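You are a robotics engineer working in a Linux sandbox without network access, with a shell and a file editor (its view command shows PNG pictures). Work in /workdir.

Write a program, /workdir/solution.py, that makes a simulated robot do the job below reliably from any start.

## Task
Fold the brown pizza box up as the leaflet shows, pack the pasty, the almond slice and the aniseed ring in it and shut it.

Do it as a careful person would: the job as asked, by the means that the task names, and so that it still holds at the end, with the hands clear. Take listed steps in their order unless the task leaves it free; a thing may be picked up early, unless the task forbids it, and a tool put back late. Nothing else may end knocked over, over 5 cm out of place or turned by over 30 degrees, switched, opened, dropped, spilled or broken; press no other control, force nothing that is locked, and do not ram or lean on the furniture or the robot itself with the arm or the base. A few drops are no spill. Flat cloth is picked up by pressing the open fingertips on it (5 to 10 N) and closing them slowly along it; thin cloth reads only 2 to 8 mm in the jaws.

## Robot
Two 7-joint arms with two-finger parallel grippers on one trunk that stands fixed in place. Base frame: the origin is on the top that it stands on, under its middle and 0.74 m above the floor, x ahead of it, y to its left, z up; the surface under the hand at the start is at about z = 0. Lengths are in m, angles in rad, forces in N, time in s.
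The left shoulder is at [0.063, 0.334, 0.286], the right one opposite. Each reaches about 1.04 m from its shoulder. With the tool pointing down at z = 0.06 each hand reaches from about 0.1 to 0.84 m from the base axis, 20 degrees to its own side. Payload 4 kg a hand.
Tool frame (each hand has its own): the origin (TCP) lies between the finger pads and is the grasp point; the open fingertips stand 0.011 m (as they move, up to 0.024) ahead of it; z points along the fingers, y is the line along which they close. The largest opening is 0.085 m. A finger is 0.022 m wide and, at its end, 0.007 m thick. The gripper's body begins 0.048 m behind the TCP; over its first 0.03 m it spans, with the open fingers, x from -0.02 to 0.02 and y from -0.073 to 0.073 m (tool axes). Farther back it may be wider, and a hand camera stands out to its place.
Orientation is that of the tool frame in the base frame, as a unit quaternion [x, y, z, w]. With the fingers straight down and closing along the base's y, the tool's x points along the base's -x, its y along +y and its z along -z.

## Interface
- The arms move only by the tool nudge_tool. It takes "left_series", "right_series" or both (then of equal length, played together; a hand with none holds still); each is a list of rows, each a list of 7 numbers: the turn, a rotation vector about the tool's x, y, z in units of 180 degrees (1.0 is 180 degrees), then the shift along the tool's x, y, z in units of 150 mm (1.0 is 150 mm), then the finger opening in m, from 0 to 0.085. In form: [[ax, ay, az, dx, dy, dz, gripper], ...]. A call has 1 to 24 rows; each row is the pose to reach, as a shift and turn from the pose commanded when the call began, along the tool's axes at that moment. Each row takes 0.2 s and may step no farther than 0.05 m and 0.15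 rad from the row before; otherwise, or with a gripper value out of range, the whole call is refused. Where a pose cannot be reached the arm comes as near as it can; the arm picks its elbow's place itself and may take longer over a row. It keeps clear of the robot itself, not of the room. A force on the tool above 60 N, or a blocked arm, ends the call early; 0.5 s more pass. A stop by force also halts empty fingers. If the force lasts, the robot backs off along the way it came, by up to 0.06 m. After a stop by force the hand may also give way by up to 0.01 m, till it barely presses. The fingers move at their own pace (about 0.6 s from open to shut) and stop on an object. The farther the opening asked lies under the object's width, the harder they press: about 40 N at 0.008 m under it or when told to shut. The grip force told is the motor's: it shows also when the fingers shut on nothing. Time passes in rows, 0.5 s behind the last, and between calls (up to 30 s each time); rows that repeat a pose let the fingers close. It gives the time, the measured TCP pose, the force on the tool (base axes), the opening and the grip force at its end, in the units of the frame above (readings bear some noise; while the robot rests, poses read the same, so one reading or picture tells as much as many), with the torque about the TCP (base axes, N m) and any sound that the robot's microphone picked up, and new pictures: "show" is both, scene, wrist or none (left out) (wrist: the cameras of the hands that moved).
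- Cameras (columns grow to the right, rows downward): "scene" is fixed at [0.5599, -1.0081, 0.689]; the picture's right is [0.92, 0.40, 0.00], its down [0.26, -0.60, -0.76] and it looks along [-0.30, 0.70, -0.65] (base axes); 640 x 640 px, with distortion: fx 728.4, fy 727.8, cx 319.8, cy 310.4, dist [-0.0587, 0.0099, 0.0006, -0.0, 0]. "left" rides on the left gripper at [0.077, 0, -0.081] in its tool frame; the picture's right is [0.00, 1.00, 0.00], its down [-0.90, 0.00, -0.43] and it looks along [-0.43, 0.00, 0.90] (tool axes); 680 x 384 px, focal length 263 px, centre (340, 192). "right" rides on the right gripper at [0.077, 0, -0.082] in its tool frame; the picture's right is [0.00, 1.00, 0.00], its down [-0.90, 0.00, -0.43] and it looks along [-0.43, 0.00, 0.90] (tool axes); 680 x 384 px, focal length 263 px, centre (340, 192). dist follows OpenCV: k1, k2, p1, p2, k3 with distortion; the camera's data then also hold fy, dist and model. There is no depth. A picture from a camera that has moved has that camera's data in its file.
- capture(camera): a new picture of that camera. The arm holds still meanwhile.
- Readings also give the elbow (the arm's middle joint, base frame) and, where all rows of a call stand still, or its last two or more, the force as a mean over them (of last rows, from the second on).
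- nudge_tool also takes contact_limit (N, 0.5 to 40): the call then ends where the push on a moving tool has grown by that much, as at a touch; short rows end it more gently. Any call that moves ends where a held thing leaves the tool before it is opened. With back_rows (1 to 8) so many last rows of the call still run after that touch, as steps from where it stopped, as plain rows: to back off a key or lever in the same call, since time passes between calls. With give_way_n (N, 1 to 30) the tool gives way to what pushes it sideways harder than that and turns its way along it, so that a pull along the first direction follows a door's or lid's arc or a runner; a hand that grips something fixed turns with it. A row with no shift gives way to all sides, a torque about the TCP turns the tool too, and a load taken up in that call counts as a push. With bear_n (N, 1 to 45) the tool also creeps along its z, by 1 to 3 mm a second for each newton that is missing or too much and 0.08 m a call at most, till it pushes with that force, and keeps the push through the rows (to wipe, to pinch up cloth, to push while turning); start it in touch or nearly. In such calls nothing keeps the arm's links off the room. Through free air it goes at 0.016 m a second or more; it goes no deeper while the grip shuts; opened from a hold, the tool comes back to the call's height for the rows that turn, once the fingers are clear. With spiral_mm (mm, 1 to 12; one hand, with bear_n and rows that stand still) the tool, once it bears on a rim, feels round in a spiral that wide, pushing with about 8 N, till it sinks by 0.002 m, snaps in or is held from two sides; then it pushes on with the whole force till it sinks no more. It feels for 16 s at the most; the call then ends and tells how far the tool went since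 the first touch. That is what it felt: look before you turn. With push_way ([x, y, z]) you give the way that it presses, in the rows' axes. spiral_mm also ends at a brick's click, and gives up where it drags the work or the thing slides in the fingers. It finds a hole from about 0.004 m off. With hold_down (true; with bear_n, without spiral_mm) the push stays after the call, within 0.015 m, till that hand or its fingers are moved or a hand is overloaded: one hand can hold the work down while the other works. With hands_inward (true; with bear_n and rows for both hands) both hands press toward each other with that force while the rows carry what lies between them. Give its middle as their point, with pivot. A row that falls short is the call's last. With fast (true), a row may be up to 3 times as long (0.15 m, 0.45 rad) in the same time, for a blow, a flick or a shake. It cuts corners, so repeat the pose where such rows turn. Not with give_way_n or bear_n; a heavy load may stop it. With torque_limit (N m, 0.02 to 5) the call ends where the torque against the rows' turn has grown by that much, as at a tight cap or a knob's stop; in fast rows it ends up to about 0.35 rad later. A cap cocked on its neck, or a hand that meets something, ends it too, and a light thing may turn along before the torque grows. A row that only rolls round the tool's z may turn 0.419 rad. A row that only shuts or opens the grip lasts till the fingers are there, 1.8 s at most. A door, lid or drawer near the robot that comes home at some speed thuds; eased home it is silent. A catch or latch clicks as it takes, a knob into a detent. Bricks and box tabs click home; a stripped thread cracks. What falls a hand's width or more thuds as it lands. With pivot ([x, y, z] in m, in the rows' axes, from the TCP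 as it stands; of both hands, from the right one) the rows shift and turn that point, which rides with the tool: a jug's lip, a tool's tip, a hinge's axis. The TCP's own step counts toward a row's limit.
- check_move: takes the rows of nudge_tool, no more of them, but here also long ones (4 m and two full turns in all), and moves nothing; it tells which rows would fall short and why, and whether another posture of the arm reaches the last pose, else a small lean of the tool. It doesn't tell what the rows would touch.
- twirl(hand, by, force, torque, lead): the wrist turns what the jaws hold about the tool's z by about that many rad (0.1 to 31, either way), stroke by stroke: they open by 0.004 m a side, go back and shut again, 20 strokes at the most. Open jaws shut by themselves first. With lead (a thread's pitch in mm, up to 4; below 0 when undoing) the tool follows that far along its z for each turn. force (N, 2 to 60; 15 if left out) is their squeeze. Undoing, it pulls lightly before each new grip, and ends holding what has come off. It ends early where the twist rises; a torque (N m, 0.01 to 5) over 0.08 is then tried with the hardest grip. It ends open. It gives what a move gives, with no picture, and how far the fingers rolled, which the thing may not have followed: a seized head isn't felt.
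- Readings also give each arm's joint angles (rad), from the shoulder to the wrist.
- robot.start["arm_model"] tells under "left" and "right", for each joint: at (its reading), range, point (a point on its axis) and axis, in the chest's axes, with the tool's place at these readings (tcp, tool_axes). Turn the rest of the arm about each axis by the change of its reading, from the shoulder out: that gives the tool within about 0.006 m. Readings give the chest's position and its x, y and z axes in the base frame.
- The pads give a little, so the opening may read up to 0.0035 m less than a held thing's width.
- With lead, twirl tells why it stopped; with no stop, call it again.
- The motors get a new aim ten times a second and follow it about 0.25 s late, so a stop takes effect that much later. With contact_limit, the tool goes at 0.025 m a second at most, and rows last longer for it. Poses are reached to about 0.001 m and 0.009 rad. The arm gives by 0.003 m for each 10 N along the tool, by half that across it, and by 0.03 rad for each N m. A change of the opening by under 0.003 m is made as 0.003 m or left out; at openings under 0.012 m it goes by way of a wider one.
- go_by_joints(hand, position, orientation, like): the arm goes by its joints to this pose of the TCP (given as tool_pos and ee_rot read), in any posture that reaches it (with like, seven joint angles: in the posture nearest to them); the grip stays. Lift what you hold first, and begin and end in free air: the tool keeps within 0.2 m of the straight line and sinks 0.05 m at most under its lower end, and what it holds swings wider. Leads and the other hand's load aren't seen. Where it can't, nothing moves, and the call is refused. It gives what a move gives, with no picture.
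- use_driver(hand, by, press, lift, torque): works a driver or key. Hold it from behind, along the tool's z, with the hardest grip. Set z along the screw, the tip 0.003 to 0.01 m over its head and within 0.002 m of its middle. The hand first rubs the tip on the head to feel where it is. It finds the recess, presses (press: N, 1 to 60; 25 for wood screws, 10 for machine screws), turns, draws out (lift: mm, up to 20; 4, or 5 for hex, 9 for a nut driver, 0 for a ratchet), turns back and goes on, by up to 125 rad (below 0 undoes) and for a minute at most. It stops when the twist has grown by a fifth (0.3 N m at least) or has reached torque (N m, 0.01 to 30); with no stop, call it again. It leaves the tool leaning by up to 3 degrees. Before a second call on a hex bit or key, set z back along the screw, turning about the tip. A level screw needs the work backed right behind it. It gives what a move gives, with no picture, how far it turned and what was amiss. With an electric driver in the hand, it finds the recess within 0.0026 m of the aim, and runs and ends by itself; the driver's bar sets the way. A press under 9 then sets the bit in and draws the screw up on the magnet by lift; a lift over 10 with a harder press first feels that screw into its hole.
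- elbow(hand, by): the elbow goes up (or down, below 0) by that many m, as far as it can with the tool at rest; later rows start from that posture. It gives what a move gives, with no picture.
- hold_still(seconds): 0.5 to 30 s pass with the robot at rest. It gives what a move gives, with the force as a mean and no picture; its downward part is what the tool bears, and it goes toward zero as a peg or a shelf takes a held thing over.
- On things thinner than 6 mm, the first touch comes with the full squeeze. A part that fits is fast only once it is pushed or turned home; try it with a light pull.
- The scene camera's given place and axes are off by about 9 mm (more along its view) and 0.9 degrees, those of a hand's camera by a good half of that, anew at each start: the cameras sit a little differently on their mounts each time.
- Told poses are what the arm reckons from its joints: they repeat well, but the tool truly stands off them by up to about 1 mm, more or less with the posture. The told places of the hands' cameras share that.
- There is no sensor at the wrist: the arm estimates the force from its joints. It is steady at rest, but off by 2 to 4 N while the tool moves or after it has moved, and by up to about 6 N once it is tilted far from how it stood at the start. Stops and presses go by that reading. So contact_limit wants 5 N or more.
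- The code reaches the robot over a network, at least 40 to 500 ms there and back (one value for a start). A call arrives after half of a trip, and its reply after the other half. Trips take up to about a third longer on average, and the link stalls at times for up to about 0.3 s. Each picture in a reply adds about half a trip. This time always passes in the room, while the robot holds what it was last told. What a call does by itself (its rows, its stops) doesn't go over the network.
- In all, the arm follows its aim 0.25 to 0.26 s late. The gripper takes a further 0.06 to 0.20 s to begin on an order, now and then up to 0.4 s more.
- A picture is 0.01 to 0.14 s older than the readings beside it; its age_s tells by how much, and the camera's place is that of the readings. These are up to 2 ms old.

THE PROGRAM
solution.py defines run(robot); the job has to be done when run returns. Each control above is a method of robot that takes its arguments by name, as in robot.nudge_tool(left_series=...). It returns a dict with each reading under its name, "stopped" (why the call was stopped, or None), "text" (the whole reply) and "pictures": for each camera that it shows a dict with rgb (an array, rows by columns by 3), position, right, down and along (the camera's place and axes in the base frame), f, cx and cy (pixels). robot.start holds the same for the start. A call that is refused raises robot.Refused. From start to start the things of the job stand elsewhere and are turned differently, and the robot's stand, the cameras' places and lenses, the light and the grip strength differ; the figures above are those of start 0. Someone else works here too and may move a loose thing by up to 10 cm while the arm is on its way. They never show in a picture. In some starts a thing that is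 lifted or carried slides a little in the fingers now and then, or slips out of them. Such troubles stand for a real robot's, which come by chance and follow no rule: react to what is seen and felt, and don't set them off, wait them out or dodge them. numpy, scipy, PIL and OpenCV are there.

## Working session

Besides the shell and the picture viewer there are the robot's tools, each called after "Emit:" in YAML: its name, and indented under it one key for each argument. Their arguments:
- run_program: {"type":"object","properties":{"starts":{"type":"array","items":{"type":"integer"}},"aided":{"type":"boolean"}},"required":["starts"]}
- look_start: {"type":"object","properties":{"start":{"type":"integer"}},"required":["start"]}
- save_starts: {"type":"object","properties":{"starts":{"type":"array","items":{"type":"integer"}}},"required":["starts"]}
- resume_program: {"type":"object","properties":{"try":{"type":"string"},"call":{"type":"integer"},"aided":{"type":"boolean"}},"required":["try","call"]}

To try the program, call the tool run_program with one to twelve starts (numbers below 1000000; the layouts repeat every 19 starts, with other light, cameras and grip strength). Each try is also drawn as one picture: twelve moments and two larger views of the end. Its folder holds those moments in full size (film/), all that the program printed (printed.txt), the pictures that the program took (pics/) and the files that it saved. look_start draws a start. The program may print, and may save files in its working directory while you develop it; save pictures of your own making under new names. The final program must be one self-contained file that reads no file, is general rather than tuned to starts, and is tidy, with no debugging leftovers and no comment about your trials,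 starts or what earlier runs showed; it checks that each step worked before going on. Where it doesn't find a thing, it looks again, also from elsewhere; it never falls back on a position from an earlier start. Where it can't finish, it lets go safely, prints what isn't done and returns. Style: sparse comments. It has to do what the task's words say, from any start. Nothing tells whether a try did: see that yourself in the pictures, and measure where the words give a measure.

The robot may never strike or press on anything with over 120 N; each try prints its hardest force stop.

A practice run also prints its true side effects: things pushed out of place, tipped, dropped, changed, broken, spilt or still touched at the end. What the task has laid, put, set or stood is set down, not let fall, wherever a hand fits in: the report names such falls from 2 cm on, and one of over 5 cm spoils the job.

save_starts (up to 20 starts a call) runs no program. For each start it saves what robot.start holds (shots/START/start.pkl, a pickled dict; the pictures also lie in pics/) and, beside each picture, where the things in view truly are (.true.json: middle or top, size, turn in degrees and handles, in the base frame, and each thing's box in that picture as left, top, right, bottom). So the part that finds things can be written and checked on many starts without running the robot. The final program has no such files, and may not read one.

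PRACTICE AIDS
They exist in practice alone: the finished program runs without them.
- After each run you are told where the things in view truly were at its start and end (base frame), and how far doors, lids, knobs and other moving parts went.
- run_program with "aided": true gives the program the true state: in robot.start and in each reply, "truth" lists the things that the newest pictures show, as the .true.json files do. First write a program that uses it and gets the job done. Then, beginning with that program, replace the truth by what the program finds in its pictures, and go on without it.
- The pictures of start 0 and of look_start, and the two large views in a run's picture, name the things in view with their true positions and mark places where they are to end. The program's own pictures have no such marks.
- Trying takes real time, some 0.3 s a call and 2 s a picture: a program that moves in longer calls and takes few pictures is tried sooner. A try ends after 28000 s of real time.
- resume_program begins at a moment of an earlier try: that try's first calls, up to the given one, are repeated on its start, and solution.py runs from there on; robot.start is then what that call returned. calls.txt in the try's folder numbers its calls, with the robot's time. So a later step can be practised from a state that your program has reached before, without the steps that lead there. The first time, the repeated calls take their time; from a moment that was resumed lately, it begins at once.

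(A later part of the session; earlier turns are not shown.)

View /tmp/o.png

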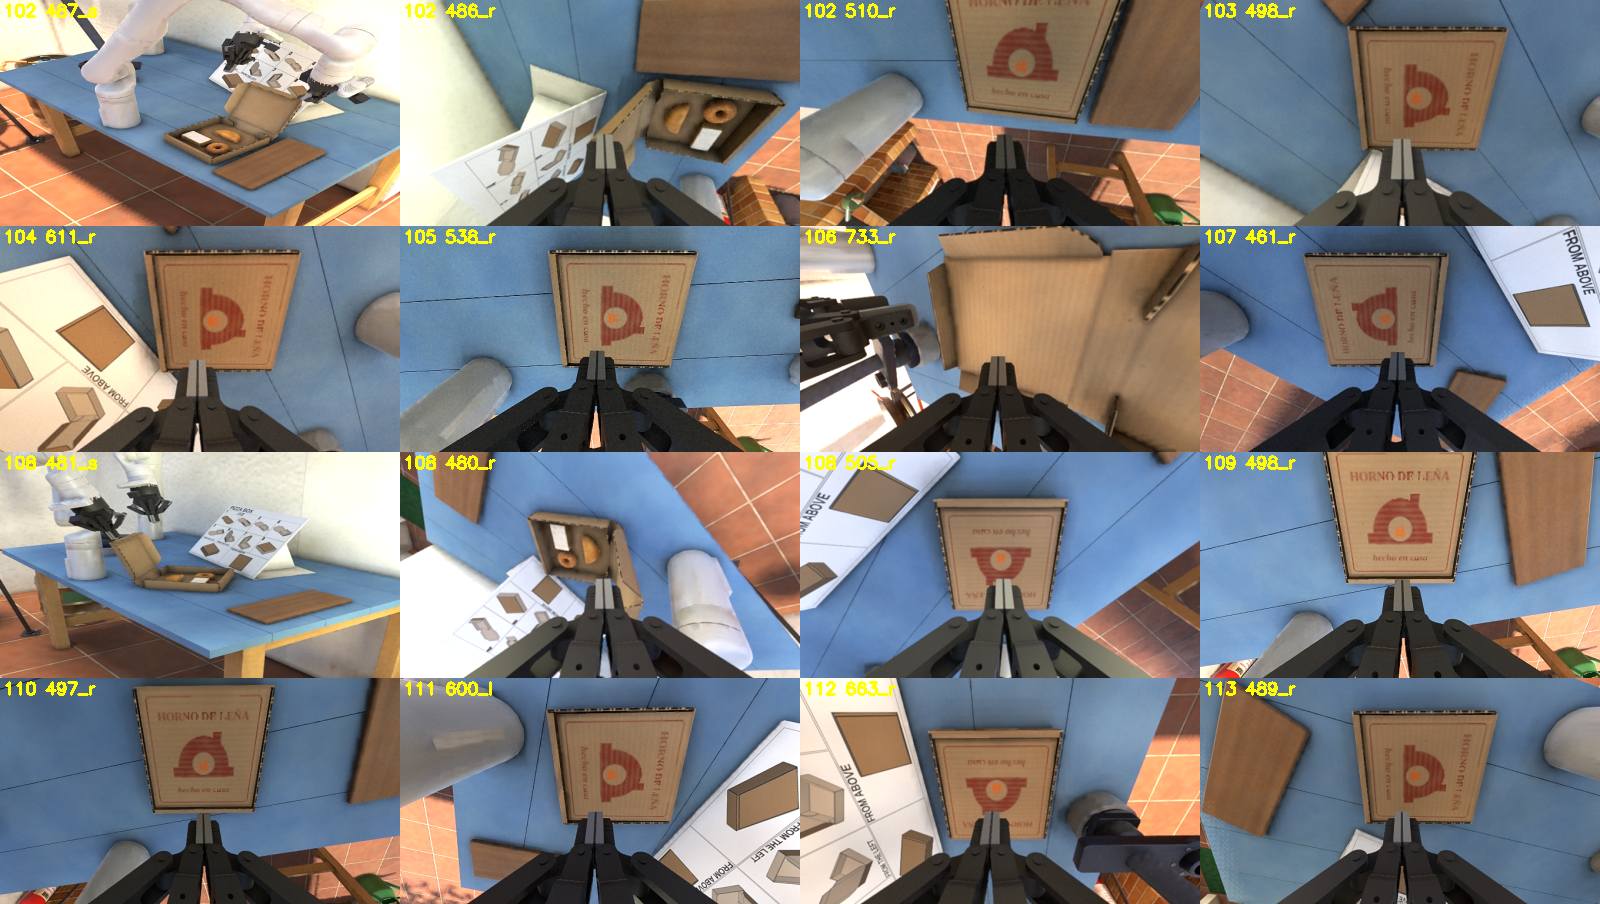

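```bash
cd /workdir && cmp <(cat src/*.py) solution.py && python -m py_compile solution.py && awk 'length>120' solution.py | wc -l; diff -r src_070 src
```

```text
0
diff -r src_070/40_moves.py src/40_moves.py
115c115
<     """The shut fingers swing an ear of an upright side inward."""
---
>     """The shut fingers swing an ear inward; a back ear farther, as it would wedge the back wall if it stood out."""
129c129
<             swung(150, pause=4.5), swung(110), swung(80), swung(70, 0, 50)]
---
>             swung(160 if end > 0 else 150, pause=4.5), swung(110), swung(80), swung(70, 0, 50)]
```

Emit:
run_program:
  starts: [106,114,115,116,117,118,119,120,121,122,123,124]

```text
start 106: the program ran to its end; ended at 1191 s after 583 calls; force stops 0; side effects: none; picture: runs/072_start106/film.png
truly, at the start (base frame, m): brown pizza box middle [0.263, -0.429, 0.002], turned 18.0 degrees; pasty middle [0.458, -0.672, 0.023], turned -24.0 degrees; brown pizza box inside top [0.263, -0.427, 0.003], turned 18.0 degrees; almond slice middle [0.492, -0.596, 0.023], turned -24.0 degrees; aniseed ring middle [0.526, -0.518, 0.022], turned -24.0 degrees; baking board middle [0.492, -0.596, 0.006], turned -24.0 degrees; brown pizza box right front ear middle [0.397, -0.503, 0.002], turned to 0.0 degrees (shut 90.0, open 0.0); brown pizza box inner wall middle [0.31, -0.577, 0.002], turned to 0.0 degrees (shut 90.0, open 0.0); brown pizza box wall top middle [0.303, -0.556, 0.002], turned to 0.0 degrees (shut 90.0, open 0.0); brown pizza box leaflet middle [0.573, -0.255, 0.133], turned -39.0 degrees; brown pizza box front wall middle [0.296, -0.534, 0.002], turned to -0.0 degrees (shut 90.0, open 0.0); brown pizza box right side middle [0.364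, -0.397, 0.002], turned to 0.0 degrees (shut 90.0, open 0.0); brown pizza box left front ear middle [0.196, -0.567, 0.002], turned to 0.0 degrees (shut 90.0, open 0.0); brown pizza box left side middle [0.162, -0.46, 0.002], turned to 0.0 degrees (shut 90.0, open 0.0); brown pizza box right lid wing middle [0.289, -0.191, 0.002], turned to 0.0 degrees (shut 90.0, open 0.0); brown pizza box right back ear middle [0.33, -0.292, 0.002], turned to 0.0 degrees (shut 90.0, open 0.0)
truly, at the end (base frame, m): brown pizza box inside top [0.255, -0.261, 0.003], turned -52.0 degrees; brown pizza box right front ear middle [0.223, -0.367, 0.021], turned to 89.5 degrees (shut 90.0, open 0.0); brown pizza box right side middle [0.307, -0.331, 0.021], turned to 89.6 degrees (shut 90.0, open 0.0); brown pizza box right lid wing middle [0.307, -0.326, 0.022], turned to 87.0 degrees (shut 90.0, open 0.0); baking board middle [0.492, -0.596, 0.006], turned -24.0 degrees; brown pizza box wall top middle [0.184, -0.317, 0.039], turned to 91.7 degrees (shut 90.0, open 0.0); brown pizza box lid middle [0.257, -0.26, 0.036], turned to 91.6 degrees (shut 90.0, open 0.0); brown pizza box front wall middle [0.181, -0.319, 0.021], turned to 89.2 degrees (shut 90.0, open 0.0); brown pizza box inner wall middle [0.187, -0.315, 0.021], turned to 87.2 degrees (shut 90.0, open 0.0); brown pizza box lid flap middle [0.19, -0.312, 0.018], turned to 93.0 degrees (shut 90.0, open 0.0); brown pizza box right back ear middle [0.363, -0.259, 0.021], turned to 90.0 degrees (shut 90.0, open 0.0)
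truly, parts that move: brown pizza box right front ear turns from 90 (shut) to 0 (open) degrees: 0 at the start, -68.3 to 142.4 on the way, 89.5 at the end; brown pizza box inner wall turns from 90 (shut) to 0 (open) degrees: 0 at the start, 0 to 109.4 on the way, 87.2 at the end; brown pizza box wall top turns from 90 (shut) to 0 (open) degrees: 0 at the start, 0 to 91.9 on the way, 91.7 at the end; brown pizza box front wall turns from 90 (shut) to 0 (open) degrees: -0 at the start, -0 to 90.9 on the way, 89.2 at the end; brown pizza box right side turns from 90 (shut) to 0 (open) degrees: 0 at the start, 0 to 157.4 on the way, 89.6 at the end; brown pizza box left front ear turns from 90 (shut) to 0 (open) degrees: 0 at the start, -69.5 to 144.3 on the way, 89.5 at the end; brown pizza box left side turns from 90 (shut) to 0 (open) degrees: 0 at the start, 0 to 157.7 on the way, 90 at the end; brown pizza box right lid wing turns from 90 (shut) to 0 (open) degrees: 0 at the start, 0 to 106.7 on the way, 87 at the end

start 114: the program ran to its end; ended at 1096 s after 525 calls; force stops 0; side effects: none; picture: runs/072_start114/film.png
truly, at the start (base frame, m): brown pizza box middle [0.263, -0.376, 0.002], turned 23.0 degrees; pasty middle [0.46, -0.542, 0.023], turned -28.0 degrees; brown pizza box inside top [0.262, -0.375, 0.003], turned 23.0 degrees; almond slice middle [0.499, -0.468, 0.023], turned -28.0 degrees; aniseed ring middle [0.539, -0.393, 0.022], turned -28.0 degrees; brown pizza box leaflet middle [0.42, -0.045, 0.133], turned -32.0 degrees; baking board middle [0.499, -0.468, 0.006], turned -28.0 degrees; brown pizza box inner wall middle [0.324, -0.519, 0.002], turned to 0.0 degrees (shut 90.0, open 0.0); brown pizza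 box right lid wing middle [0.265, -0.137, 0.002], turned to 0.0 degrees (shut 90.0, open 0.0); brown pizza box wall top middle [0.315, -0.499, 0.002], turned to 0.0 degrees (shut 90.0, open 0.0); brown pizza box right front ear middle [0.404, -0.437, 0.002], turned to 0.0 degrees (shut 90.0, open 0.0); brown pizza box front wall middle [0.306, -0.478, 0.002], turned to -0.0 degrees (shut 90.0, open 0.0); brown pizza box right back ear middle [0.316, -0.234, 0.002], turned to 0.0 degrees (shut 90.0, open 0.0); brown pizza box lid middle [0.178, -0.177, 0.002], turned to 0.0 degrees (shut 90.0, open 0.0); brown pizza box lid flap middle [0.138, -0.084, 0.002], turned to 0.0 degrees (shut 90.0, open 0.0); brown pizza box left front ear middle [0.21, -0.52, 0.002], turned to 0.0 degrees (shut 90.0, open 0.0)
truly, at the end (base frame, m): brown pizza box inside top [0.368, -0.321, 0.003], turned -49.0 degrees; brown pizza box leaflet middle [0.42, -0.045, 0.133], turned -32.0 degrees; brown pizza box wall top middle [0.3, -0.38, 0.04], turned to 88.3 degrees (shut 90.0, open 0.0); brown pizza box front wall middle [0.297, -0.382, 0.021], turned to 89.2 degrees (shut 90.0, open 0.0); brown pizza box lid flap middle [0.306, -0.375, 0.02], turned to 93.8 degrees (shut 90.0, open 0.0); brown pizza box right lid wing middle [0.422, -0.383, 0.022], turned to 86.9 degrees (shut 90.0, open 0.0); brown pizza box right side middle [0.423, -0.387, 0.021], turned to 89.4 degrees (shut 90.0, open 0.0); brown pizza box lid middle [0.37, -0.319, 0.037], turned to 91.0 degrees (shut 90.0, open 0.0); baking board middle [0.499, -0.468, 0.006], turned -28.0 degrees; brown pizza box left side middle [0.31, -0.257, 0.021], turned to 89.3 degrees (shut 90.0, open 0.0)
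truly, parts that move: brown pizza box inner wall turns from 90 (shut) to 0 (open) degrees: 0 at the start, 0 to 108.6 on the way, 90.6 at the end; brown pizza box right lid wing turns from 90 (shut) to 0 (open) degrees: 0 at the start, 0 to 104.1 on the way, 86.9 at the end; brown pizza box wall top turns from 90 (shut) to 0 (open) degrees: 0 at the start, 0 to 92 on the way, 88.3 at the end; brown pizza box right front ear turns from 90 (shut) to 0 (open) degrees: 0 at the start, -63.4 to 141.6 on the way, 89.5 at the end; brown pizza box front wall turns from 90 (shut) to 0 (open) degrees: -0 at the start, -0 to 90.7 on the way, 89.2 at the end; brown pizza box right back ear turns from 90 (shut) to 0 (open) degrees: 0 at the start, -63.4 to 147.1 on the way, 88.1 at the end; brown pizza box lid turns from 90 (shut) to 0 (open) degrees: 0 at the start, -0.3 to 91 on the way, 91 at the end; brown pizza box lid flap turns from 90 (shut) to 0 (open) degrees: 0 at the start, 0 to 163.7 on the way, 93.8 at the end

start 115: the program ran to its end; ended at 1000 s after 447 calls; force stops 0; side effects: none; picture: runs/072_start115/film.png
truly, at the start (base frame, m): brown pizza box middle [0.345, -0.419, 0.002], turned 17.0 degrees; pasty middle [0.609, -0.513, 0.023], turned 137.0 degrees; brown pizza box inside top [0.344, -0.417, 0.003], turned 17.0 degrees; almond slice middle [0.553, -0.574, 0.023], turned 137.0 degrees; aniseed ring middle [0.495, -0.637, 0.022], turned 137.0 degrees; brown pizza box inner wall middle [0.391, -0.567, 0.002], turned to 0.0 degrees (shut 90.0, open 0.0); brown pizza box lid flap middle [0.251, -0.116, 0.002], turned to 0.0 degrees (shut 90.0, open 0.0); brown pizza box right lid wing middle [0.372, -0.181, 0.002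], turned to 0.0 degrees (shut 90.0, open 0.0); brown pizza box wall top middle [0.384, -0.546, 0.002], turned to 0.0 degrees (shut 90.0, open 0.0); brown pizza box front wall middle [0.377, -0.525, 0.002], turned to -0.0 degrees (shut 90.0, open 0.0); brown pizza box leaflet middle [0.563, -0.186, 0.133], turned -50.0 degrees; baking board middle [0.553, -0.574, 0.006], turned 137.0 degrees; brown pizza box right front ear middle [0.478, -0.494, 0.002], turned to 0.0 degrees (shut 90.0, open 0.0); brown pizza box left front ear middle [0.277, -0.557, 0.002], turned to 0.0 degrees (shut 90.0, open 0.0); brown pizza box lid middle [0.28, -0.212, 0.002], turned to 0.0 degrees (shut 90.0, open 0.0); brown pizza box right back ear middle [0.413, -0.283, 0.002], turned to 0.0 degrees (shut 90.0, open 0.0)
truly, at the end (base frame, m): brown pizza box middle [0.364, -0.364, 0.002], turned 84.0 degrees; brown pizza box inside top [0.362, -0.363, 0.003], turned 84.0 degrees; brown pizza box left lid wing middle [0.353, -0.446, 0.023], turned to 87.0 degrees (shut 90.0, open 0.0); brown pizza box left side middle [0.354, -0.45, 0.021], turned to 89.7 degrees (shut 90.0, open 0.0); brown pizza box lid middle [0.359, -0.363, 0.037], turned to 91.0 degrees (shut 90.0, open 0.0); brown pizza box wall top middle [0.452, -0.373, 0.04], turned to 87.7 degrees (shut 90.0, open 0.0); brown pizza box back wall middle [0.273, -0.354, 0.021], turned to 90.6 degrees (shut 90.0, open 0.0); brown pizza box lid flap middle [0.443, -0.372, 0.02], turned to 95.5 degrees (shut 90.0, open 0.0); brown pizza box inner wall middle [0.448, -0.373, 0.021], turned to 91.2 degrees (shut 90.0, open 0.0); brown pizza box front wall middle [0.455, -0.373, 0.021], turned to 89.2 degrees (shut 90.0, open 0.0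); baking board middle [0.553, -0.574, 0.006], turned 137.0 degrees; brown pizza box right side middle [0.373, -0.277, 0.021], turned to 89.6 degrees (shut 90.0, open 0.0)
truly, parts that move: brown pizza box inner wall turns from 90 (shut) to 0 (open) degrees: 0 at the start, 0 to 108.7 on the way, 91.2 at the end; brown pizza box lid flap turns from 90 (shut) to 0 (open) degrees: 0 at the start, 0 to 162.7 on the way, 95.5 at the end; brown pizza box right lid wing turns from 90 (shut) to 0 (open) degrees: 0 at the start, 0 to 104.3 on the way, 87 at the end; brown pizza box wall top turns from 90 (shut) to 0 (open) degrees: 0 at the start, 0 to 91.8 on the way, 87.7 at the end; brown pizza box front wall turns from 90 (shut) to 0 (open) degrees: -0 at the start, -0 to 90.7 on the way, 89.2 at the end; brown pizza box right front ear turns from 90 (shut) to 0 (open) degrees: 0 at the start, -68.3 to 143.5 on the way, 89.5 at the end; brown pizza box left front ear turns from 90 (shut) to 0 (open) degrees: 0 at the start, -68.4 to 144 on the way, 89.5 at the end; brown pizza box lid turns from 90 (shut) to 0 (open) degrees: 0 at the start, -0.4 to 91 on the way, 91 at the end

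start 116: the program ran to its end; ended at 1008 s after 460 calls; force stops 0; side effects: none; picture: runs/072_start116/film.png
truly, at the start (base frame, m): brown pizza box middle [0.301, -0.355, 0.002], turned 60.0 degrees; pasty middle [0.693, -0.457, 0.023], turned 125.0 degrees; brown pizza box inside top [0.3, -0.354, 0.003], turned 60.0 degrees; almond slice middle [0.624, -0.505, 0.023], turned 125.0 degrees; aniseed ring middle [0.555, -0.553, 0.022], turned 125.0 degrees; brown pizza box leaflet middle [0.495, -0.156, 0.133], turned -54.0 degrees; brown pizza box left front ear middle [0.346, -0.502, 0.002], turned to 0.0 degrees (shut 90.0, open 0.0); brown pizza box inner wall middle [0.436, -0.432, 0.002], turned to 0.0 degrees (shut 90.0, open 0.0); brown pizza box wall top middle [0.417, -0.421, 0.002], turned to 0.0 degrees (shut 90.0, open 0.0); brown pizza box front wall middle [0.397, -0.41, 0.002], turned to -0.0 degrees (shut 90.0, open 0.0); baking board middle [0.624, -0.505, 0.006], turned 125.0 degrees; brown pizza box left side middle [0.249, -0.447, 0.002], turned to 0.0 degrees (shut 90.0, open 0.0); brown pizza box right back ear middle [0.258, -0.209, 0.002], turned to 0.0 degrees (shut 90.0, open 0.0); brown pizza box right side middle [0.354, -0.263, 0.002], turned to 0.0 degrees (shut 90.0, open 0.0); brown pizza box right front ear middle [0.45, -0.319, 0.002], turned to 0.0 degrees (shut 90.0, open 0.0); brown pizza box right lid wing middle [0.159, -0.162, 0.002], turned to 0.0 degrees (shut 90.0, open 0.0)
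truly, at the end (base frame, m): brown pizza box inside top [0.348, -0.431, 0.003], turned -71.0 degrees; brown pizza box wall top middle [0.262, -0.46, 0.04], turned to 89.6 degrees (shut 90.0, open 0.0); brown pizza box lid middle [0.351, -0.43, 0.037], turned to 90.7 degrees (shut 90.0, open 0.0); brown pizza box right lid wing middle [0.375, -0.51, 0.023], turned to 86.9 degrees (shut 90.0, open 0.0); brown pizza box right side middle [0.374, -0.514, 0.021], turned to 89.3 degrees (shut 90.0, open 0.0); brown pizza box inner wall middle [0.266, -0.459, 0.021], turned to 89.4 degrees (shut 90.0, open 0.0); brown pizza box front wall middle [0.259, -0.461, 0.021], turned to 89.2 degrees (shut 90.0, open 0.0); brown pizza box back wall middle [0.433, -0.403, 0.021], turned to 90.7 degrees (shut 90.0, open 0.0); brown pizza box left side middle [0.319, -0.35, 0.021], turned to 89.5 degrees (shut 90.0, open 0.0); brown pizza box leaflet middle [0.495, -0.156, 0.133], turned -54.0 degrees
truly, parts that move: brown pizza box left front ear turns from 90 (shut) to 0 (open) degrees: 0 at the start, -66.1 to 146.5 on the way, 89.5 at the end; brown pizza box inner wall turns from 90 (shut) to 0 (open) degrees: 0 at the start, 0 to 108.7 on the way, 89.4 at the end; brown pizza box wall top turns from 90 (shut) to 0 (open) degrees: 0 at the start, 0 to 91.4 on the way, 89.6 at the end; brown pizza box front wall turns from 90 (shut) to 0 (open) degrees: -0 at the start, -0 to 91 on the way, 89.2 at the end; brown pizza box left side turns from 90 (shut) to 0 (open) degrees: 0 at the start, 0 to 156.7 on the way, 89.5 at the end; brown pizza box right back ear turns from 90 (shut) to 0 (open) degrees: 0 at the start, -72.1 to 147.6 on the way, 89.5 at the end; brown pizza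 box right side turns from 90 (shut) to 0 (open) degrees: 0 at the start, 0 to 158.6 on the way, 89.3 at the end; brown pizza box right front ear turns from 90 (shut) to 0 (open) degrees: 0 at the start, -72.2 to 147.9 on the way, 89.5 at the end

start 117: the program ran to its end; ended at 1032 s after 465 calls; force stops 0; side effects: none; picture: runs/072_start117/film.png
truly, at the start (base frame, m): brown pizza box middle [0.291, -0.462, 0.002], turned 33.0 degrees; pasty middle [0.531, -0.587, 0.023], turned -30.0 degrees; brown pizza box inside top [0.29, -0.46, 0.003], turned 33.0 degrees; almond slice middle [0.573, -0.515, 0.023], turned -30.0 degrees; aniseed ring middle [0.615, -0.441, 0.022], turned -30.0 degrees; brown pizza box leaflet middle [0.451, -0.109, 0.133], turned -34.0 degrees; brown pizza box front wall middle [0.351, -0.555, 0.002], turned to -0.0 degrees (shut 90.0, open 0.0); brown pizza box wall top middle [0.363, -0.574, 0.002], turned to 0.0 degrees (shut 90.0, open 0.0); brown pizza box inner wall middle [0.375, -0.592, 0.002], turned to 0.0 degrees (shut 90.0, open 0.0); brown pizza box right front ear middle [0.44, -0.498, 0.002], turned to 0.0 degrees (shut 90.0, open 0.0); brown pizza box left front ear middle [0.263, -0.613, 0.002], turned to 0.0 degrees (shut 90.0, open 0.0); brown pizza box right side middle [0.38, -0.404, 0.002], turned to 0.0 degrees (shut 90.0, open 0.0); brown pizza box left side middle [0.202, -0.519, 0.002], turned to 0.0 degrees (shut 90.0, open 0.0); baking board middle [0.573, -0.515, 0.006], turned -30.0 degrees; brown pizza box back wall middle [0.231, -0.368, 0.002], turned to -0.0 degrees (shut 90.0, open 0.0); brown pizza box right back ear middle [0.32, -0.312, 0.002], turned to 0.0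 degrees (shut 90.0, open 0.0)
truly, at the end (base frame, m): brown pizza box middle [0.366, -0.45, 0.002], turned -44.0 degrees; brown pizza box inside top [0.367, -0.449, 0.003], turned -44.0 degrees; brown pizza box wall top middle [0.305, -0.514, 0.04], turned to 85.4 degrees (shut 90.0, open 0.0); brown pizza box lid middle [0.369, -0.447, 0.037], turned to 91.1 degrees (shut 90.0, open 0.0); brown pizza box inner wall middle [0.307, -0.511, 0.021], turned to 93.5 degrees (shut 90.0, open 0.0); brown pizza box front wall middle [0.302, -0.517, 0.021], turned to 89.2 degrees (shut 90.0, open 0.0); brown pizza box lid flap middle [0.311, -0.508, 0.02], turned to 94.4 degrees (shut 90.0, open 0.0); brown pizza box right lid wing middle [0.427, -0.506, 0.022], turned to 86.9 degrees (shut 90.0, open 0.0); brown pizza box right side middle [0.429, -0.511, 0.021], turned to 89.2 degrees (shut 90.0, open 0.0); brown pizza box left side middle [0.304, -0.39, 0.021], turned to 89.5 degrees (shut 90.0, open 0.0); brown pizza box leaflet middle [0.451, -0.109, 0.133], turned -34.0 degrees; brown pizza box back wall middle [0.43, -0.385, 0.021], turned to 90.7 degrees (shut 90.0, open 0.0); baking board middle [0.573, -0.515, 0.006], turned -30.0 degrees
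truly, parts that move: brown pizza box front wall turns from 90 (shut) to 0 (open) degrees: -0 at the start, -0 to 90.7 on the way, 89.2 at the end; brown pizza box wall top turns from 90 (shut) to 0 (open) degrees: 0 at the start, 0 to 89.9 on the way, 85.4 at the end; brown pizza box inner wall turns from 90 (shut) to 0 (open) degrees: 0 at the start, 0 to 109 on the way, 93.5 at the end; brown pizza box right front ear turns from 90 (shut) to 0 (open) degrees: 0 at the start, -72.9 to 144.8 on the way, 89.5 at the end; brown pizza box left front ear turns from 90 (shut) to 0 (open) degrees: 0 at the start, -68.7 to 144.5 on the way, 89.5 at the end; brown pizza box right side turns from 90 (shut) to 0 (open) degrees: 0 at the start, 0 to 158.8 on the way, 89.2 at the end; brown pizza box left side turns from 90 (shut) to 0 (open) degrees: 0 at the start, 0 to 157.4 on the way, 89.5 at the end; brown pizza box back wall turns from 90 (shut) to 0 (open) degrees: -0 at the start, -0.1 to 91.2 on the way, 90.7 at the end

start 118: the program ran to its end; ended at 1027 s after 456 calls; force stops 0; side effects: none; picture: runs/072_start118/film.png
truly, at the start (base frame, m): brown pizza box middle [0.279, -0.443, 0.002], turned 69.0 degrees; pasty middle [0.542, -0.549, 0.023], turned 134.0 degrees; brown pizza box inside top [0.278, -0.442, 0.003], turned 69.0 degrees; almond slice middle [0.482, -0.607, 0.023], turned 134.0 degrees; aniseed ring middle [0.421, -0.666, 0.022], turned 134.0 degrees; brown pizza box leaflet middle [0.562, -0.206, 0.133], turned -54.0 degrees; brown pizza box front wall middle [0.383, -0.482, 0.002], turned to -0.0 degrees (shut 90.0, open 0.0); brown pizza box wall top middle [0.404, -0.49, 0.002], turned to 0.0 degrees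 (shut 90.0, open 0.0); brown pizza box inner wall middle [0.424, -0.498, 0.002], turned to 0.0 degrees (shut 90.0, open 0.0); brown pizza box right front ear middle [0.421, -0.384, 0.002], turned to 0.0 degrees (shut 90.0, open 0.0); brown pizza box right side middle [0.317, -0.344, 0.002], turned to 0.0 degrees (shut 90.0, open 0.0); brown pizza box left front ear middle [0.346, -0.581, 0.002], turned to 0.0 degrees (shut 90.0, open 0.0); baking board middle [0.482, -0.607, 0.006], turned 134.0 degrees; brown pizza box left side middle [0.242, -0.542, 0.002], turned to 0.0 degrees (shut 90.0, open 0.0); brown pizza box back wall middle [0.176, -0.404, 0.002], turned to -0.0 degrees (shut 90.0, open 0.0); brown pizza box right back ear middle [0.214, -0.305, 0.002], turned to 0.0 degrees (shut 90.0, open 0.0)
truly, at the end (base frame, m): brown pizza box middle [0.36, -0.358, 0.002], turned 81.0 degrees; brown pizza box inside top [0.358, -0.357, 0.003], turned 81.0 degrees; brown pizza box lid middle [0.356, -0.357, 0.037], turned to 91.0 degrees (shut 90.0, open 0.0); brown pizza box wall top middle [0.448, -0.371, 0.04], turned to 86.8 degrees (shut 90.0, open 0.0); brown pizza box left lid wing middle [0.345, -0.439, 0.023], turned to 87.0 degrees (shut 90.0, open 0.0); brown pizza box left side middle [0.347, -0.443, 0.021], turned to 89.7 degrees (shut 90.0, open 0.0); brown pizza box inner wall middle [0.444, -0.371, 0.021], turned to 92.1 degrees (shut 90.0, open 0.0); brown pizza box lid flap middle [0.439, -0.37, 0.02], turned to 94.4 degrees (shut 90.0, open 0.0); brown pizza box front wall middle [0.451, -0.372, 0.021], turned to 89.2 degrees (shut 90.0, open 0.0); brown pizza box back wall middle [0.27, -0.343, 0.021], turned to 90.6 degrees (shut 90.0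, open 0.0); brown pizza box right side middle [0.374, -0.272, 0.021], turned to 89.6 degrees (shut 90.0, open 0.0); baking board middle [0.482, -0.607, 0.006], turned 134.0 degrees; brown pizza box leaflet middle [0.562, -0.206, 0.133], turned -54.0 degrees
truly, parts that move: brown pizza box front wall turns from 90 (shut) to 0 (open) degrees: -0 at the start, -0 to 90.7 on the way, 89.2 at the end; brown pizza box wall top turns from 90 (shut) to 0 (open) degrees: 0 at the start, 0 to 89.9 on the way, 86.8 at the end; brown pizza box inner wall turns from 90 (shut) to 0 (open) degrees: 0 at the start, 0 to 108.6 on the way, 92.1 at the end; brown pizza box right front ear turns from 90 (shut) to 0 (open) degrees: 0 at the start, -69.6 to 145.3 on the way, 89.5 at the end; brown pizza box right side turns from 90 (shut) to 0 (open) degrees: 0 at the start, 0 to 157.8 on the way, 89.6 at the end; brown pizza box left front ear turns from 90 (shut) to 0 (open) degrees: 0 at the start, -68.2 to 143.8 on the way, 89.5 at the end; brown pizza box left side turns from 90 (shut) to 0 (open) degrees: 0 at the start, 0 to 157.3 on the way, 89.7 at the end; brown pizza box back wall turns from 90 (shut) to 0 (open) degrees: -0 at the start, -0.8 to 90.8 on the way, 90.6 at the end

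start 119: the program ran to its end; ended at 921 s after 451 calls; force stops 0; side effects: none; picture: runs/072_start119/film.png
truly, at the start (base frame, m): brown pizza box middle [0.317, -0.361, 0.002], turned 72.0 degrees; pasty middle [0.584, -0.481, 0.023], turned 150.0 degrees; brown pizza box inside top [0.315, -0.361, 0.003], turned 72.0 degrees; almond slice middle [0.543, -0.554, 0.023], turned 150.0 degrees; aniseed ring middle [0.5, -0.627, 0.022], turned 150.0 degrees; brown pizza box wall top middle [0.444, -0.402, 0.002], turned to 0.0 degrees (shut 90.0, open 0.0); brown pizza box inner wall middle [0.465, -0.409, 0.002], turned to 0.0 degrees (shut 90.0, open 0.0); brown pizza box left front ear middle [0.391, -0.496, 0.002], turned to 0.0 degrees (shut 90.0, open 0.0); brown pizza box front wall middle [0.423, -0.395, 0.002], turned to -0.0 degrees (shut 90.0, open 0.0); baking board middle [0.543, -0.554, 0.006], turned 150.0 degrees; brown pizza box leaflet middle [0.501, -0.121, 0.133], turned -32.0 degrees; brown pizza box left side middle [0.285, -0.462, 0.002], turned to 0.0 degrees (shut 90.0, open 0.0); brown pizza box right front ear middle [0.456, -0.295, 0.002], turned to 0.0 degrees (shut 90.0, open 0.0); brown pizza box right side middle [0.35, -0.261, 0.002], turned to 0.0 degrees (shut 90.0, open 0.0); brown pizza box left back ear middle [0.18, -0.428, 0.002], turned to 0.0 degrees (shut 90.0, open 0.0); brown pizza box back wall middle [0.212, -0.327, 0.002], turned to -0.0 degrees (shut 90.0, open 0.0)
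truly, at the end (base frame, m): brown pizza box inside top [0.351, -0.335, 0.003], turned 53.0 degrees; brown pizza box wall top middle [0.423, -0.388, 0.04], turned to 90.5 degrees (shut 90.0, open 0.0); brown pizza box lid middle [0.348, -0.333, 0.037], turned to 91.0 degrees (shut 90.0, open 0.0); brown pizza box left lid wing middle [0.301, -0.401, 0.023], turned to 87.0 degrees (shut 90.0, open 0.0); brown pizza box front wall middle [0.426, -0.39, 0.021], turned to 89.2 degrees (shut 90.0, open 0.0); brown pizza box lid flap middle [0.417, -0.384, 0.02], turned to 94.3 degrees (shut 90.0, open 0.0); brown pizza box left side middle [0.301, -0.405, 0.021], turned to 89.7 degrees (shut 90.0, open 0.0); brown pizza box right side middle [0.404, -0.266, 0.021], turned to 89.6 degrees (shut 90.0, open 0.0); brown pizza box back wall middle [0.279, -0.281, 0.021], turned to 90.6 degrees (shut 90.0, open 0.0); baking board middle [0.543, -0.554, 0.006], turned 150.0 degrees; brown pizza box leaflet middle [0.501, -0.121, 0.133], turned -32.0 degrees
truly, parts that move: brown pizza box wall top turns from 90 (shut) to 0 (open) degrees: 0 at the start, 0 to 94.8 on the way, 90.5 at the end; brown pizza box inner wall turns from 90 (shut) to 0 (open) degrees: 0 at the start, 0 to 108.6 on the way, 88.4 at the end; brown pizza box left front ear turns from 90 (shut) to 0 (open) degrees: 0 at the start, -67.1 to 145.2 on the way, 89.5 at the end; brown pizza box front wall turns from 90 (shut) to 0 (open) degrees: -0 at the start, -0 to 90.8 on the way, 89.2 at the end; brown pizza box left side turns from 90 (shut) to 0 (open) degrees: 0 at the start, 0 to 157.1 on the way, 89.7 at the end; brown pizza box right front ear turns from 90 (shut) to 0 (open) degrees: 0 at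 the start, -71.4 to 146.4 on the way, 89.5 at the end; brown pizza box right side turns from 90 (shut) to 0 (open) degrees: 0 at the start, 0 to 158.3 on the way, 89.6 at the end; brown pizza box left back ear turns from 90 (shut) to 0 (open) degrees: 0 at the start, -67.1 to 146 on the way, 89.1 at the end

start 120: the program ran to its end; ended at 1216 s after 489 calls; force stops 0; side effects: none; picture: runs/072_start120/film.png
truly, at the start (base frame, m): brown pizza box middle [0.305, -0.368, 0.002], turned 72.0 degrees; pasty middle [0.598, -0.534, 0.023], turned 118.0 degrees; brown pizza box inside top [0.303, -0.368, 0.003], turned 72.0 degrees; almond slice middle [0.524, -0.573, 0.023], turned 118.0 degrees; aniseed ring middle [0.449, -0.613, 0.022], turned 118.0 degrees; brown pizza box leaflet middle [0.475, -0.11, 0.133], turned -34.0 degrees; brown pizza box left front ear middle [0.378, -0.503, 0.002], turned to 0.0 degrees (shut 90.0, open 0.0); baking board middle [0.524, -0.573, 0.006], turned 118.0 degrees; brown pizza box left side middle [0.272, -0.469, 0.002], turned to 0.0 degrees (shut 90.0, open 0.0); brown pizza box inner wall middle [0.452, -0.416, 0.002], turned to 0.0 degrees (shut 90.0, open 0.0); brown pizza box wall top middle [0.431, -0.409, 0.002], turned to 0.0 degrees (shut 90.0, open 0.0); brown pizza box front wall middle [0.41, -0.402, 0.002], turned to -0.0 degrees (shut 90.0, open 0.0); brown pizza box right side middle [0.338, -0.268, 0.002], turned to 0.0 degrees (shut 90.0, open 0.0); brown pizza box right front ear middle [0.444, -0.303, 0.002], turned to 0.0 degrees (shut 90.0, open 0.0); brown pizza box left back ear middle [0.168, -0.434, 0.002], turned to 0.0 degrees (shut 90.0, open 0.0); brown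 pizza box right back ear middle [0.233, -0.234, 0.002], turned to 0.0 degrees (shut 90.0, open 0.0)
truly, at the end (base frame, m): brown pizza box inside top [0.375, -0.339, 0.003], turned 89.0 degrees; brown pizza box left lid wing middle [0.373, -0.422, 0.023], turned to 87.0 degrees (shut 90.0, open 0.0); brown pizza box left side middle [0.375, -0.425, 0.021], turned to 89.6 degrees (shut 90.0, open 0.0); brown pizza box lid middle [0.372, -0.339, 0.038], turned to 90.8 degrees (shut 90.0, open 0.0); brown pizza box back wall middle [0.285, -0.338, 0.021], turned to 90.6 degrees (shut 90.0, open 0.0); brown pizza box wall top middle [0.465, -0.34, 0.04], turned to 87.0 degrees (shut 90.0, open 0.0); brown pizza box leaflet middle [0.475, -0.11, 0.133], turned -34.0 degrees; brown pizza box inner wall middle [0.461, -0.34, 0.021], turned to 91.9 degrees (shut 90.0, open 0.0); baking board middle [0.524, -0.573, 0.006], turned 118.0 degrees; brown pizza box front wall middle [0.468, -0.34, 0.021], turned to 89.2 degrees (shut 90.0, open 0.0); brown pizza box right side middle [0.378, -0.252, 0.021], turned to 89.5 degrees (shut 90.0, open 0.0)
truly, parts that move: brown pizza box left front ear turns from 90 (shut) to 0 (open) degrees: 0 at the start, -68.3 to 146.7 on the way, 89.5 at the end; brown pizza box left side turns from 90 (shut) to 0 (open) degrees: 0 at the start, 0 to 157.4 on the way, 89.6 at the end; brown pizza box inner wall turns from 90 (shut) to 0 (open) degrees: 0 at the start, 0 to 109 on the way, 91.9 at the end; brown pizza box wall top turns from 90 (shut) to 0 (open) degrees: 0 at the start, 0 to 93.9 on the way, 87 at the end; brown pizza box front wall turns from 90 (shut) to 0 (open) degrees: -0 at the start, -0 to 90.7 on the way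, 89.2 at the end; brown pizza box right side turns from 90 (shut) to 0 (open) degrees: 0 at the start, 0 to 158.1 on the way, 89.5 at the end; brown pizza box right front ear turns from 90 (shut) to 0 (open) degrees: 0 at the start, -70.8 to 144 on the way, 89.5 at the end; brown pizza box left back ear turns from 90 (shut) to 0 (open) degrees: 0 at the start, -68.2 to 145.1 on the way, 89.9 at the end

start 121: the program ran to its end; ended at 1193 s after 548 calls; force stops 0; side effects: none; picture: runs/072_start121/film.png
truly, at the start (base frame, m): brown pizza box middle [0.275, -0.312, 0.002], turned 42.0 degrees; pasty middle [0.37, -0.621, 0.023], turned -44.0 degrees; brown pizza box inside top [0.273, -0.31, 0.003], turned 42.0 degrees; almond slice middle [0.428, -0.561, 0.023], turned -44.0 degrees; aniseed ring middle [0.488, -0.5, 0.022], turned -44.0 degrees; brown pizza box leaflet middle [0.46, -0.115, 0.133], turned -61.0 degrees; brown pizza box right back ear middle [0.278, -0.159, 0.002], turned to 0.0 degrees (shut 90.0, open 0.0); brown pizza box right lid wing middle [0.199, -0.085, 0.002], turned to 0.0 degrees (shut 90.0, open 0.0); baking board middle [0.428, -0.561, 0.006], turned -44.0 degrees; brown pizza box right side middle [0.353, -0.24, 0.002], turned to 0.0 degrees (shut 90.0, open 0.0); brown pizza box inner wall middle [0.379, -0.426, 0.002], turned to 0.0 degrees (shut 90.0, open 0.0); brown pizza box left front ear middle [0.272, -0.465, 0.002], turned to 0.0 degrees (shut 90.0, open 0.0); brown pizza box back wall middle [0.2, -0.23, 0.002], turned to -0.0 degrees (shut 90.0, open 0.0); brown pizza box wall top middle [0.364, -0.41, 0.002], turned to 0.0 degrees (shut 90.0, open 0.0); brown pizza box lid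 middle [0.129, -0.152, 0.002], turned to 0.0 degrees (shut 90.0, open 0.0); brown pizza box front wall middle [0.349, -0.393, 0.002], turned to -0.0 degrees (shut 90.0, open 0.0)
truly, at the end (base frame, m): brown pizza box middle [0.304, -0.405, 0.002], turned 65.0 degrees; brown pizza box inside top [0.303, -0.404, 0.003], turned 65.0 degrees; brown pizza box wall top middle [0.384, -0.442, 0.04], turned to 86.9 degrees (shut 90.0, open 0.0); brown pizza box left lid wing middle [0.267, -0.479, 0.023], turned to 87.0 degrees (shut 90.0, open 0.0); brown pizza box lid middle [0.3, -0.403, 0.037], turned to 90.9 degrees (shut 90.0, open 0.0); brown pizza box left side middle [0.268, -0.483, 0.021], turned to 89.7 degrees (shut 90.0, open 0.0); brown pizza box inner wall middle [0.381, -0.44, 0.021], turned to 92.0 degrees (shut 90.0, open 0.0); brown pizza box lid flap middle [0.377, -0.438, 0.02], turned to 93.9 degrees (shut 90.0, open 0.0); brown pizza box front wall middle [0.387, -0.443, 0.021], turned to 89.2 degrees (shut 90.0, open 0.0); baking board middle [0.428, -0.561, 0.006], turned -44.0 degrees; brown pizza box leaflet middle [0.46, -0.115, 0.133], turned -61.0 degrees; brown pizza box back wall middle [0.221, -0.366, 0.021], turned to 90.6 degrees (shut 90.0, open 0.0); brown pizza box right side middle [0.341, -0.326, 0.021], turned to 89.3 degrees (shut 90.0, open 0.0)
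truly, parts that move: brown pizza box right back ear turns from 90 (shut) to 0 (open) degrees: 0 at the start, -63 to 144.6 on the way, 89.1 at the end; brown pizza box right lid wing turns from 90 (shut) to 0 (open) degrees: 0 at the start, 0 to 103.2 on the way, 86.5 at the end; brown pizza box right side turns from 90 (shut) to 0 (open) degrees: 0 at the start, 0 to 155.8 on the way, 89.3 at the end; brown pizza box inner wall turns from 90 (shut) to 0 (open) degrees: 0 at the start, 0 to 108.8 on the way, 92 at the end; brown pizza box left front ear turns from 90 (shut) to 0 (open) degrees: 0 at the start, -70.4 to 144.9 on the way, 89.5 at the end; brown pizza box back wall turns from 90 (shut) to 0 (open) degrees: -0 at the start, -0.2 to 90.7 on the way, 90.6 at the end; brown pizza box wall top turns from 90 (shut) to 0 (open) degrees: 0 at the start, 0 to 91.3 on the way, 86.9 at the end; brown pizza box lid turns from 90 (shut) to 0 (open) degrees: 0 at the start, -0.4 to 90.9 on the way, 90.9 at the end

start 122: the program ran to its end; ended at 1046 s after 467 calls; force stops 0; side effects: none; picture: runs/072_start122/film.png
truly, at the start (base frame, m): brown pizza box middle [0.294, -0.369, 0.002], turned 44.0 degrees; pasty middle [0.387, -0.618, 0.023], turned -46.0 degrees; brown pizza box inside top [0.293, -0.368, 0.003], turned 44.0 degrees; almond slice middle [0.447, -0.56, 0.023], turned -46.0 degrees; aniseed ring middle [0.509, -0.502, 0.022], turned -46.0 degrees; brown pizza box leaflet middle [0.339, -0.033, 0.133], turned -33.0 degrees; baking board middle [0.447, -0.56, 0.006], turned -46.0 degrees; brown pizza box inner wall middle [0.402, -0.481, 0.002], turned to 0.0 degrees (shut 90.0, open 0.0); brown pizza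 box wall top middle [0.387, -0.465, 0.002], turned to 0.0 degrees (shut 90.0, open 0.0); brown pizza box front wall middle [0.371, -0.449, 0.002], turned to -0.0 degrees (shut 90.0, open 0.0); brown pizza box left front ear middle [0.296, -0.523, 0.002], turned to 0.0 degrees (shut 90.0, open 0.0); brown pizza box right front ear middle [0.448, -0.377, 0.002], turned to 0.0 degrees (shut 90.0, open 0.0); brown pizza box right back ear middle [0.294, -0.217, 0.002], turned to 0.0 degrees (shut 90.0, open 0.0); brown pizza box right side middle [0.37, -0.296, 0.002], turned to 0.0 degrees (shut 90.0, open 0.0); brown pizza box right lid wing middle [0.212, -0.145, 0.002], turned to 0.0 degrees (shut 90.0, open 0.0); brown pizza box left side middle [0.218, -0.443, 0.002], turned to 0.0 degrees (shut 90.0, open 0.0)
truly, at the end (base frame, m): brown pizza box inside top [0.376, -0.361, 0.003], turned 99.0 degrees; brown pizza box leaflet middle [0.339, -0.033, 0.133], turned -33.0 degrees; brown pizza box left lid wing middle [0.388, -0.443, 0.023], turned to 86.9 degrees (shut 90.0, open 0.0); brown pizza box left side middle [0.391, -0.447, 0.021], turned to 89.1 degrees (shut 90.0, open 0.0); brown pizza box lid middle [0.373, -0.362, 0.037], turned to 91.0 degrees (shut 90.0, open 0.0); brown pizza box back wall middle [0.287, -0.375, 0.021], turned to 90.6 degrees (shut 90.0, open 0.0); brown pizza box wall top middle [0.465, -0.347, 0.04], turned to 89.4 degrees (shut 90.0, open 0.0); baking board middle [0.447, -0.56, 0.006], turned -46.0 degrees; brown pizza box inner wall middle [0.461, -0.348, 0.021], turned to 89.6 degrees (shut 90.0, open 0.0); brown pizza box front wall middle [0.468, -0.347, 0.021], turned to 89.2 degrees (shut 90.0, open 0.0); brown pizza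 box right side middle [0.364, -0.276, 0.021], turned to 89.7 degrees (shut 90.0, open 0.0)
truly, parts that move: brown pizza box inner wall turns from 90 (shut) to 0 (open) degrees: 0 at the start, 0 to 109.8 on the way, 89.6 at the end; brown pizza box wall top turns from 90 (shut) to 0 (open) degrees: 0 at the start, 0 to 96.6 on the way, 89.4 at the end; brown pizza box front wall turns from 90 (shut) to 0 (open) degrees: -0 at the start, -0 to 90.7 on the way, 89.2 at the end; brown pizza box left front ear turns from 90 (shut) to 0 (open) degrees: 0 at the start, -68 to 145.3 on the way, 89.5 at the end; brown pizza box right front ear turns from 90 (shut) to 0 (open) degrees: 0 at the start, -71.1 to 145.1 on the way, 89.5 at the end; brown pizza box right back ear turns from 90 (shut) to 0 (open) degrees: 0 at the start, -71.1 to 149.1 on the way, 91.1 at the end; brown pizza box right side turns from 90 (shut) to 0 (open) degrees: 0 at the start, 0 to 158.2 on the way, 89.7 at the end; brown pizza box right lid wing turns from 90 (shut) to 0 (open) degrees: 0 at the start, 0 to 104.9 on the way, 86.9 at the end

start 123: the program ran to its end; ended at 1320 s after 558 calls; force stops 0; side effects: none; picture: runs/072_start123/film.png
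truly, at the start (base frame, m): brown pizza box middle [0.176, -0.214, 0.002], turned 34.0 degrees; pasty middle [0.452, -0.436, 0.023], turned 148.0 degrees; brown pizza box inside top [0.175, -0.213, 0.003], turned 34.0 degrees; almond slice middle [0.408, -0.507, 0.023], turned 148.0 degrees; aniseed ring middle [0.362, -0.579, 0.022], turned 148.0 degrees; brown pizza box leaflet middle [0.482, -0.092, 0.133], turned -45.0 degrees; baking board middle [0.408, -0.507, 0.006], turned 148.0 degrees; brown pizza box right side middle [0.263, -0.155, 0.002], turned to 0.0 degrees (shut 90.0, open 0.0); brown pizza box right back ear middle [0.202, -0.064, 0.002], turned to 0.0 degrees (shut 90.0, open 0.0); brown pizza box right front ear middle [0.325, -0.248, 0.002], turned to 0.0 degrees (shut 90.0, open 0.0); brown pizza box right lid wing middle [0.134, 0.021, 0.002], turned to 0.0 degrees (shut 90.0, open 0.0); brown pizza box back wall middle [0.114, -0.122, 0.002], turned to -0.0 degrees (shut 90.0, open 0.0); brown pizza box front wall middle [0.237, -0.306, 0.002], turned to -0.0 degrees (shut 90.0, open 0.0); brown pizza box wall top middle [0.25, -0.325, 0.002], turned to 0.0 degrees (shut 90.0, open 0.0); brown pizza box lid middle [0.055, -0.034, 0.002], turned to 0.0 degrees (shut 90.0, open 0.0); brown pizza box inner wall middle [0.262, -0.343, 0.002], turned to 0.0 degrees (shut 90.0, open 0.0)
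truly, at the end (base frame, m): brown pizza box middle [0.313, -0.283, 0.002], turned 93.0 degrees; brown pizza box inside top [0.311, -0.283, 0.003], turned 93.0 degrees; baking board middle [0.408, -0.507, 0.006], turned 148.0 degrees; brown pizza box left side middle [0.318, -0.37, 0.021], turned to 89.5 degrees (shut 90.0, open 0.0); brown pizza box left lid wing middle [0.315, -0.366, 0.022], turned to 87.0 degrees (shut 90.0, open 0.0); brown pizza box leaflet middle [0.482, -0.092, 0.133], turned -45.0 degrees; brown pizza box left front ear middle [0.405, -0.341, 0.021], turned to 89.5 degrees (shut 90.0, open 0.0); brown pizza box left back ear middle [0.229, -0.353, 0.021], turned to 90.1 degrees (shut 90.0, open 0.0); brown pizza box lid middle [0.308, -0.283, 0.036], turned to 91.6 degrees (shut 90.0, open 0.0); brown pizza box wall top middle [0.401, -0.278, 0.04], turned to 90.4 degrees (shut 90.0, open 0.0); brown pizza box inner wall middle [0.398, -0.278, 0.021], turned to 88.5 degrees (shut 90.0, open 0.0); brown pizza box lid flap middle [0.393, -0.278, 0.018], turned to 93.2 degrees (shut 90.0, open 0.0); brown pizza box front wall middle [0.405, -0.278, 0.021], turned to 89.2 degrees (shut 90.0, open 0.0); brown pizza box back wall middle [0.222, -0.288, 0.021], turned to 90.6 degrees (shut 90.0, open 0.0); brown pizza box right side middle [0.308, -0.196, 0.021], turned to 89.5 degrees (shut 90.0, open 0.0); brown pizza box right lid wing middle [0.306, -0.201, 0.022], turned to 87.0 degrees (shut 90.0, open 0.0)
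truly, parts that move: brown pizza box right side turns from 90 (shut) to 0 (open) degrees: 0 at the start, 0 to 158.5 on the way, 89.5 at the end; brown pizza box right back ear turns from 90 (shut) to 0 (open) degrees: 0 at the start, -71.9 to 145.6 on the way, 86.9 at the end; brown pizza box right front ear turns from 90 (shut) to 0 (open) degrees: 0 at the start, -72 to 145.2 on the way, 89.5 at the end; brown pizza box right lid wing turns from 90 (shut) to 0 (open) degrees: 0 at the start, 0 to 99.4 on the way, 87 at the end; brown pizza box back wall turns from 90 (shut) to 0 (open) degrees: -0 at the start, -0.4 to 90.9 on the way, 90.6 at the end; brown pizza box front wall turns from 90 (shut) to 0 (open) degrees: -0 at the start, -0 to 90.7 on the way, 89.2 at the end; brown pizza box wall top turns from 90 (shut) to 0 (open) degrees: 0 at the start, 0 to 94.4 on the way, 90.4 at the end; brown pizza box lid turns from 90 (shut) to 0 (open) degrees: 0 at the start, -0.5 to 91.6 on the way, 91.6 at the end

start 124: the program ran to its end; ended at 1249 s after 541 calls; force stops 0; side effects: none; picture: runs/072_start124/film.png
truly, at the start (base frame, m): brown pizza box middle [0.169, 0.058, 0.002], turned -14.0 degrees; pasty middle [0.374, -0.266, 0.023], turned 99.0 degrees; brown pizza box inside top [0.169, 0.06, 0.003], turned -14.0 degrees; almond slice middle [0.292, -0.278, 0.023], turned 99.0 degrees; brown pizza box leaflet middle [0.454, 0.055, 0.133], turned -103.0 degrees; baking board middle [0.292, -0.278, 0.006], turned 99.0 degrees; brown pizza box right side middle [0.271, 0.032, 0.002], turned to 0.0 degrees (shut 90.0, open 0.0); brown pizza box right front ear middle [0.243, -0.076, 0.002], turned to 0.0 degrees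 (shut 90.0, open 0.0); brown pizza box right back ear middle [0.298, 0.139, 0.002], turned to 0.0 degrees (shut 90.0, open 0.0)
truly, at the end (base frame, m): brown pizza box middle [0.185, -0.091, 0.002], turned -4.0 degrees; brown pizza box inside top [0.186, -0.09, 0.003], turned -4.0 degrees; brown pizza box leaflet middle [0.454, 0.055, 0.133], turned -103.0 degrees; brown pizza box back wall middle [0.192, 0.0, 0.021], turned to 90.6 degrees (shut 90.0, open 0.0); baking board middle [0.292, -0.278, 0.006], turned 99.0 degrees; brown pizza box right lid wing middle [0.268, -0.095, 0.022], turned to 87.0 degrees (shut 90.0, open 0.0); brown pizza box right side middle [0.272, -0.097, 0.021], turned to 89.7 degrees (shut 90.0, open 0.0); brown pizza box lid middle [0.186, -0.087, 0.036], turned to 91.4 degrees (shut 90.0, open 0.0)
truly, parts that move: brown pizza box right side turns from 90 (shut) to 0 (open) degrees: 0 at the start, 0 to 157.9 on the way, 89.7 at the end; brown pizza box right front ear turns from 90 (shut) to 0 (open) degrees: 0 at the start, -70 to 149.8 on the way, 89.5 at the end; brown pizza box right back ear turns from 90 (shut) to 0 (open) degrees: 0 at the start, -70 to 147.1 on the way, 88.4 at the end; brown pizza box right lid wing turns from 90 (shut) to 0 (open) degrees: 0 at the start, 0 to 106.7 on the way, 87 at the end; brown pizza box back wall turns from 90 (shut) to 0 (open) degrees: -0 at the start, -0 to 90.8 on the way, 90.6 at the end; brown pizza box lid turns from 90 (shut) to 0 (open) degrees: 0 at the start, -0.3 to 91.4 on the way, 91.4 at the end; brown pizza box left back ear turns from 90 (shut) to 0 (open) degrees: 0 at the start, -68.5 to 139.6 on the way, 88.8 at the end; brown pizza box lid flap turns from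 90 (shut) to 0 (open) degrees: 0 at the start, -0.2 to 166.6 on the way, 96.1 at the end
```

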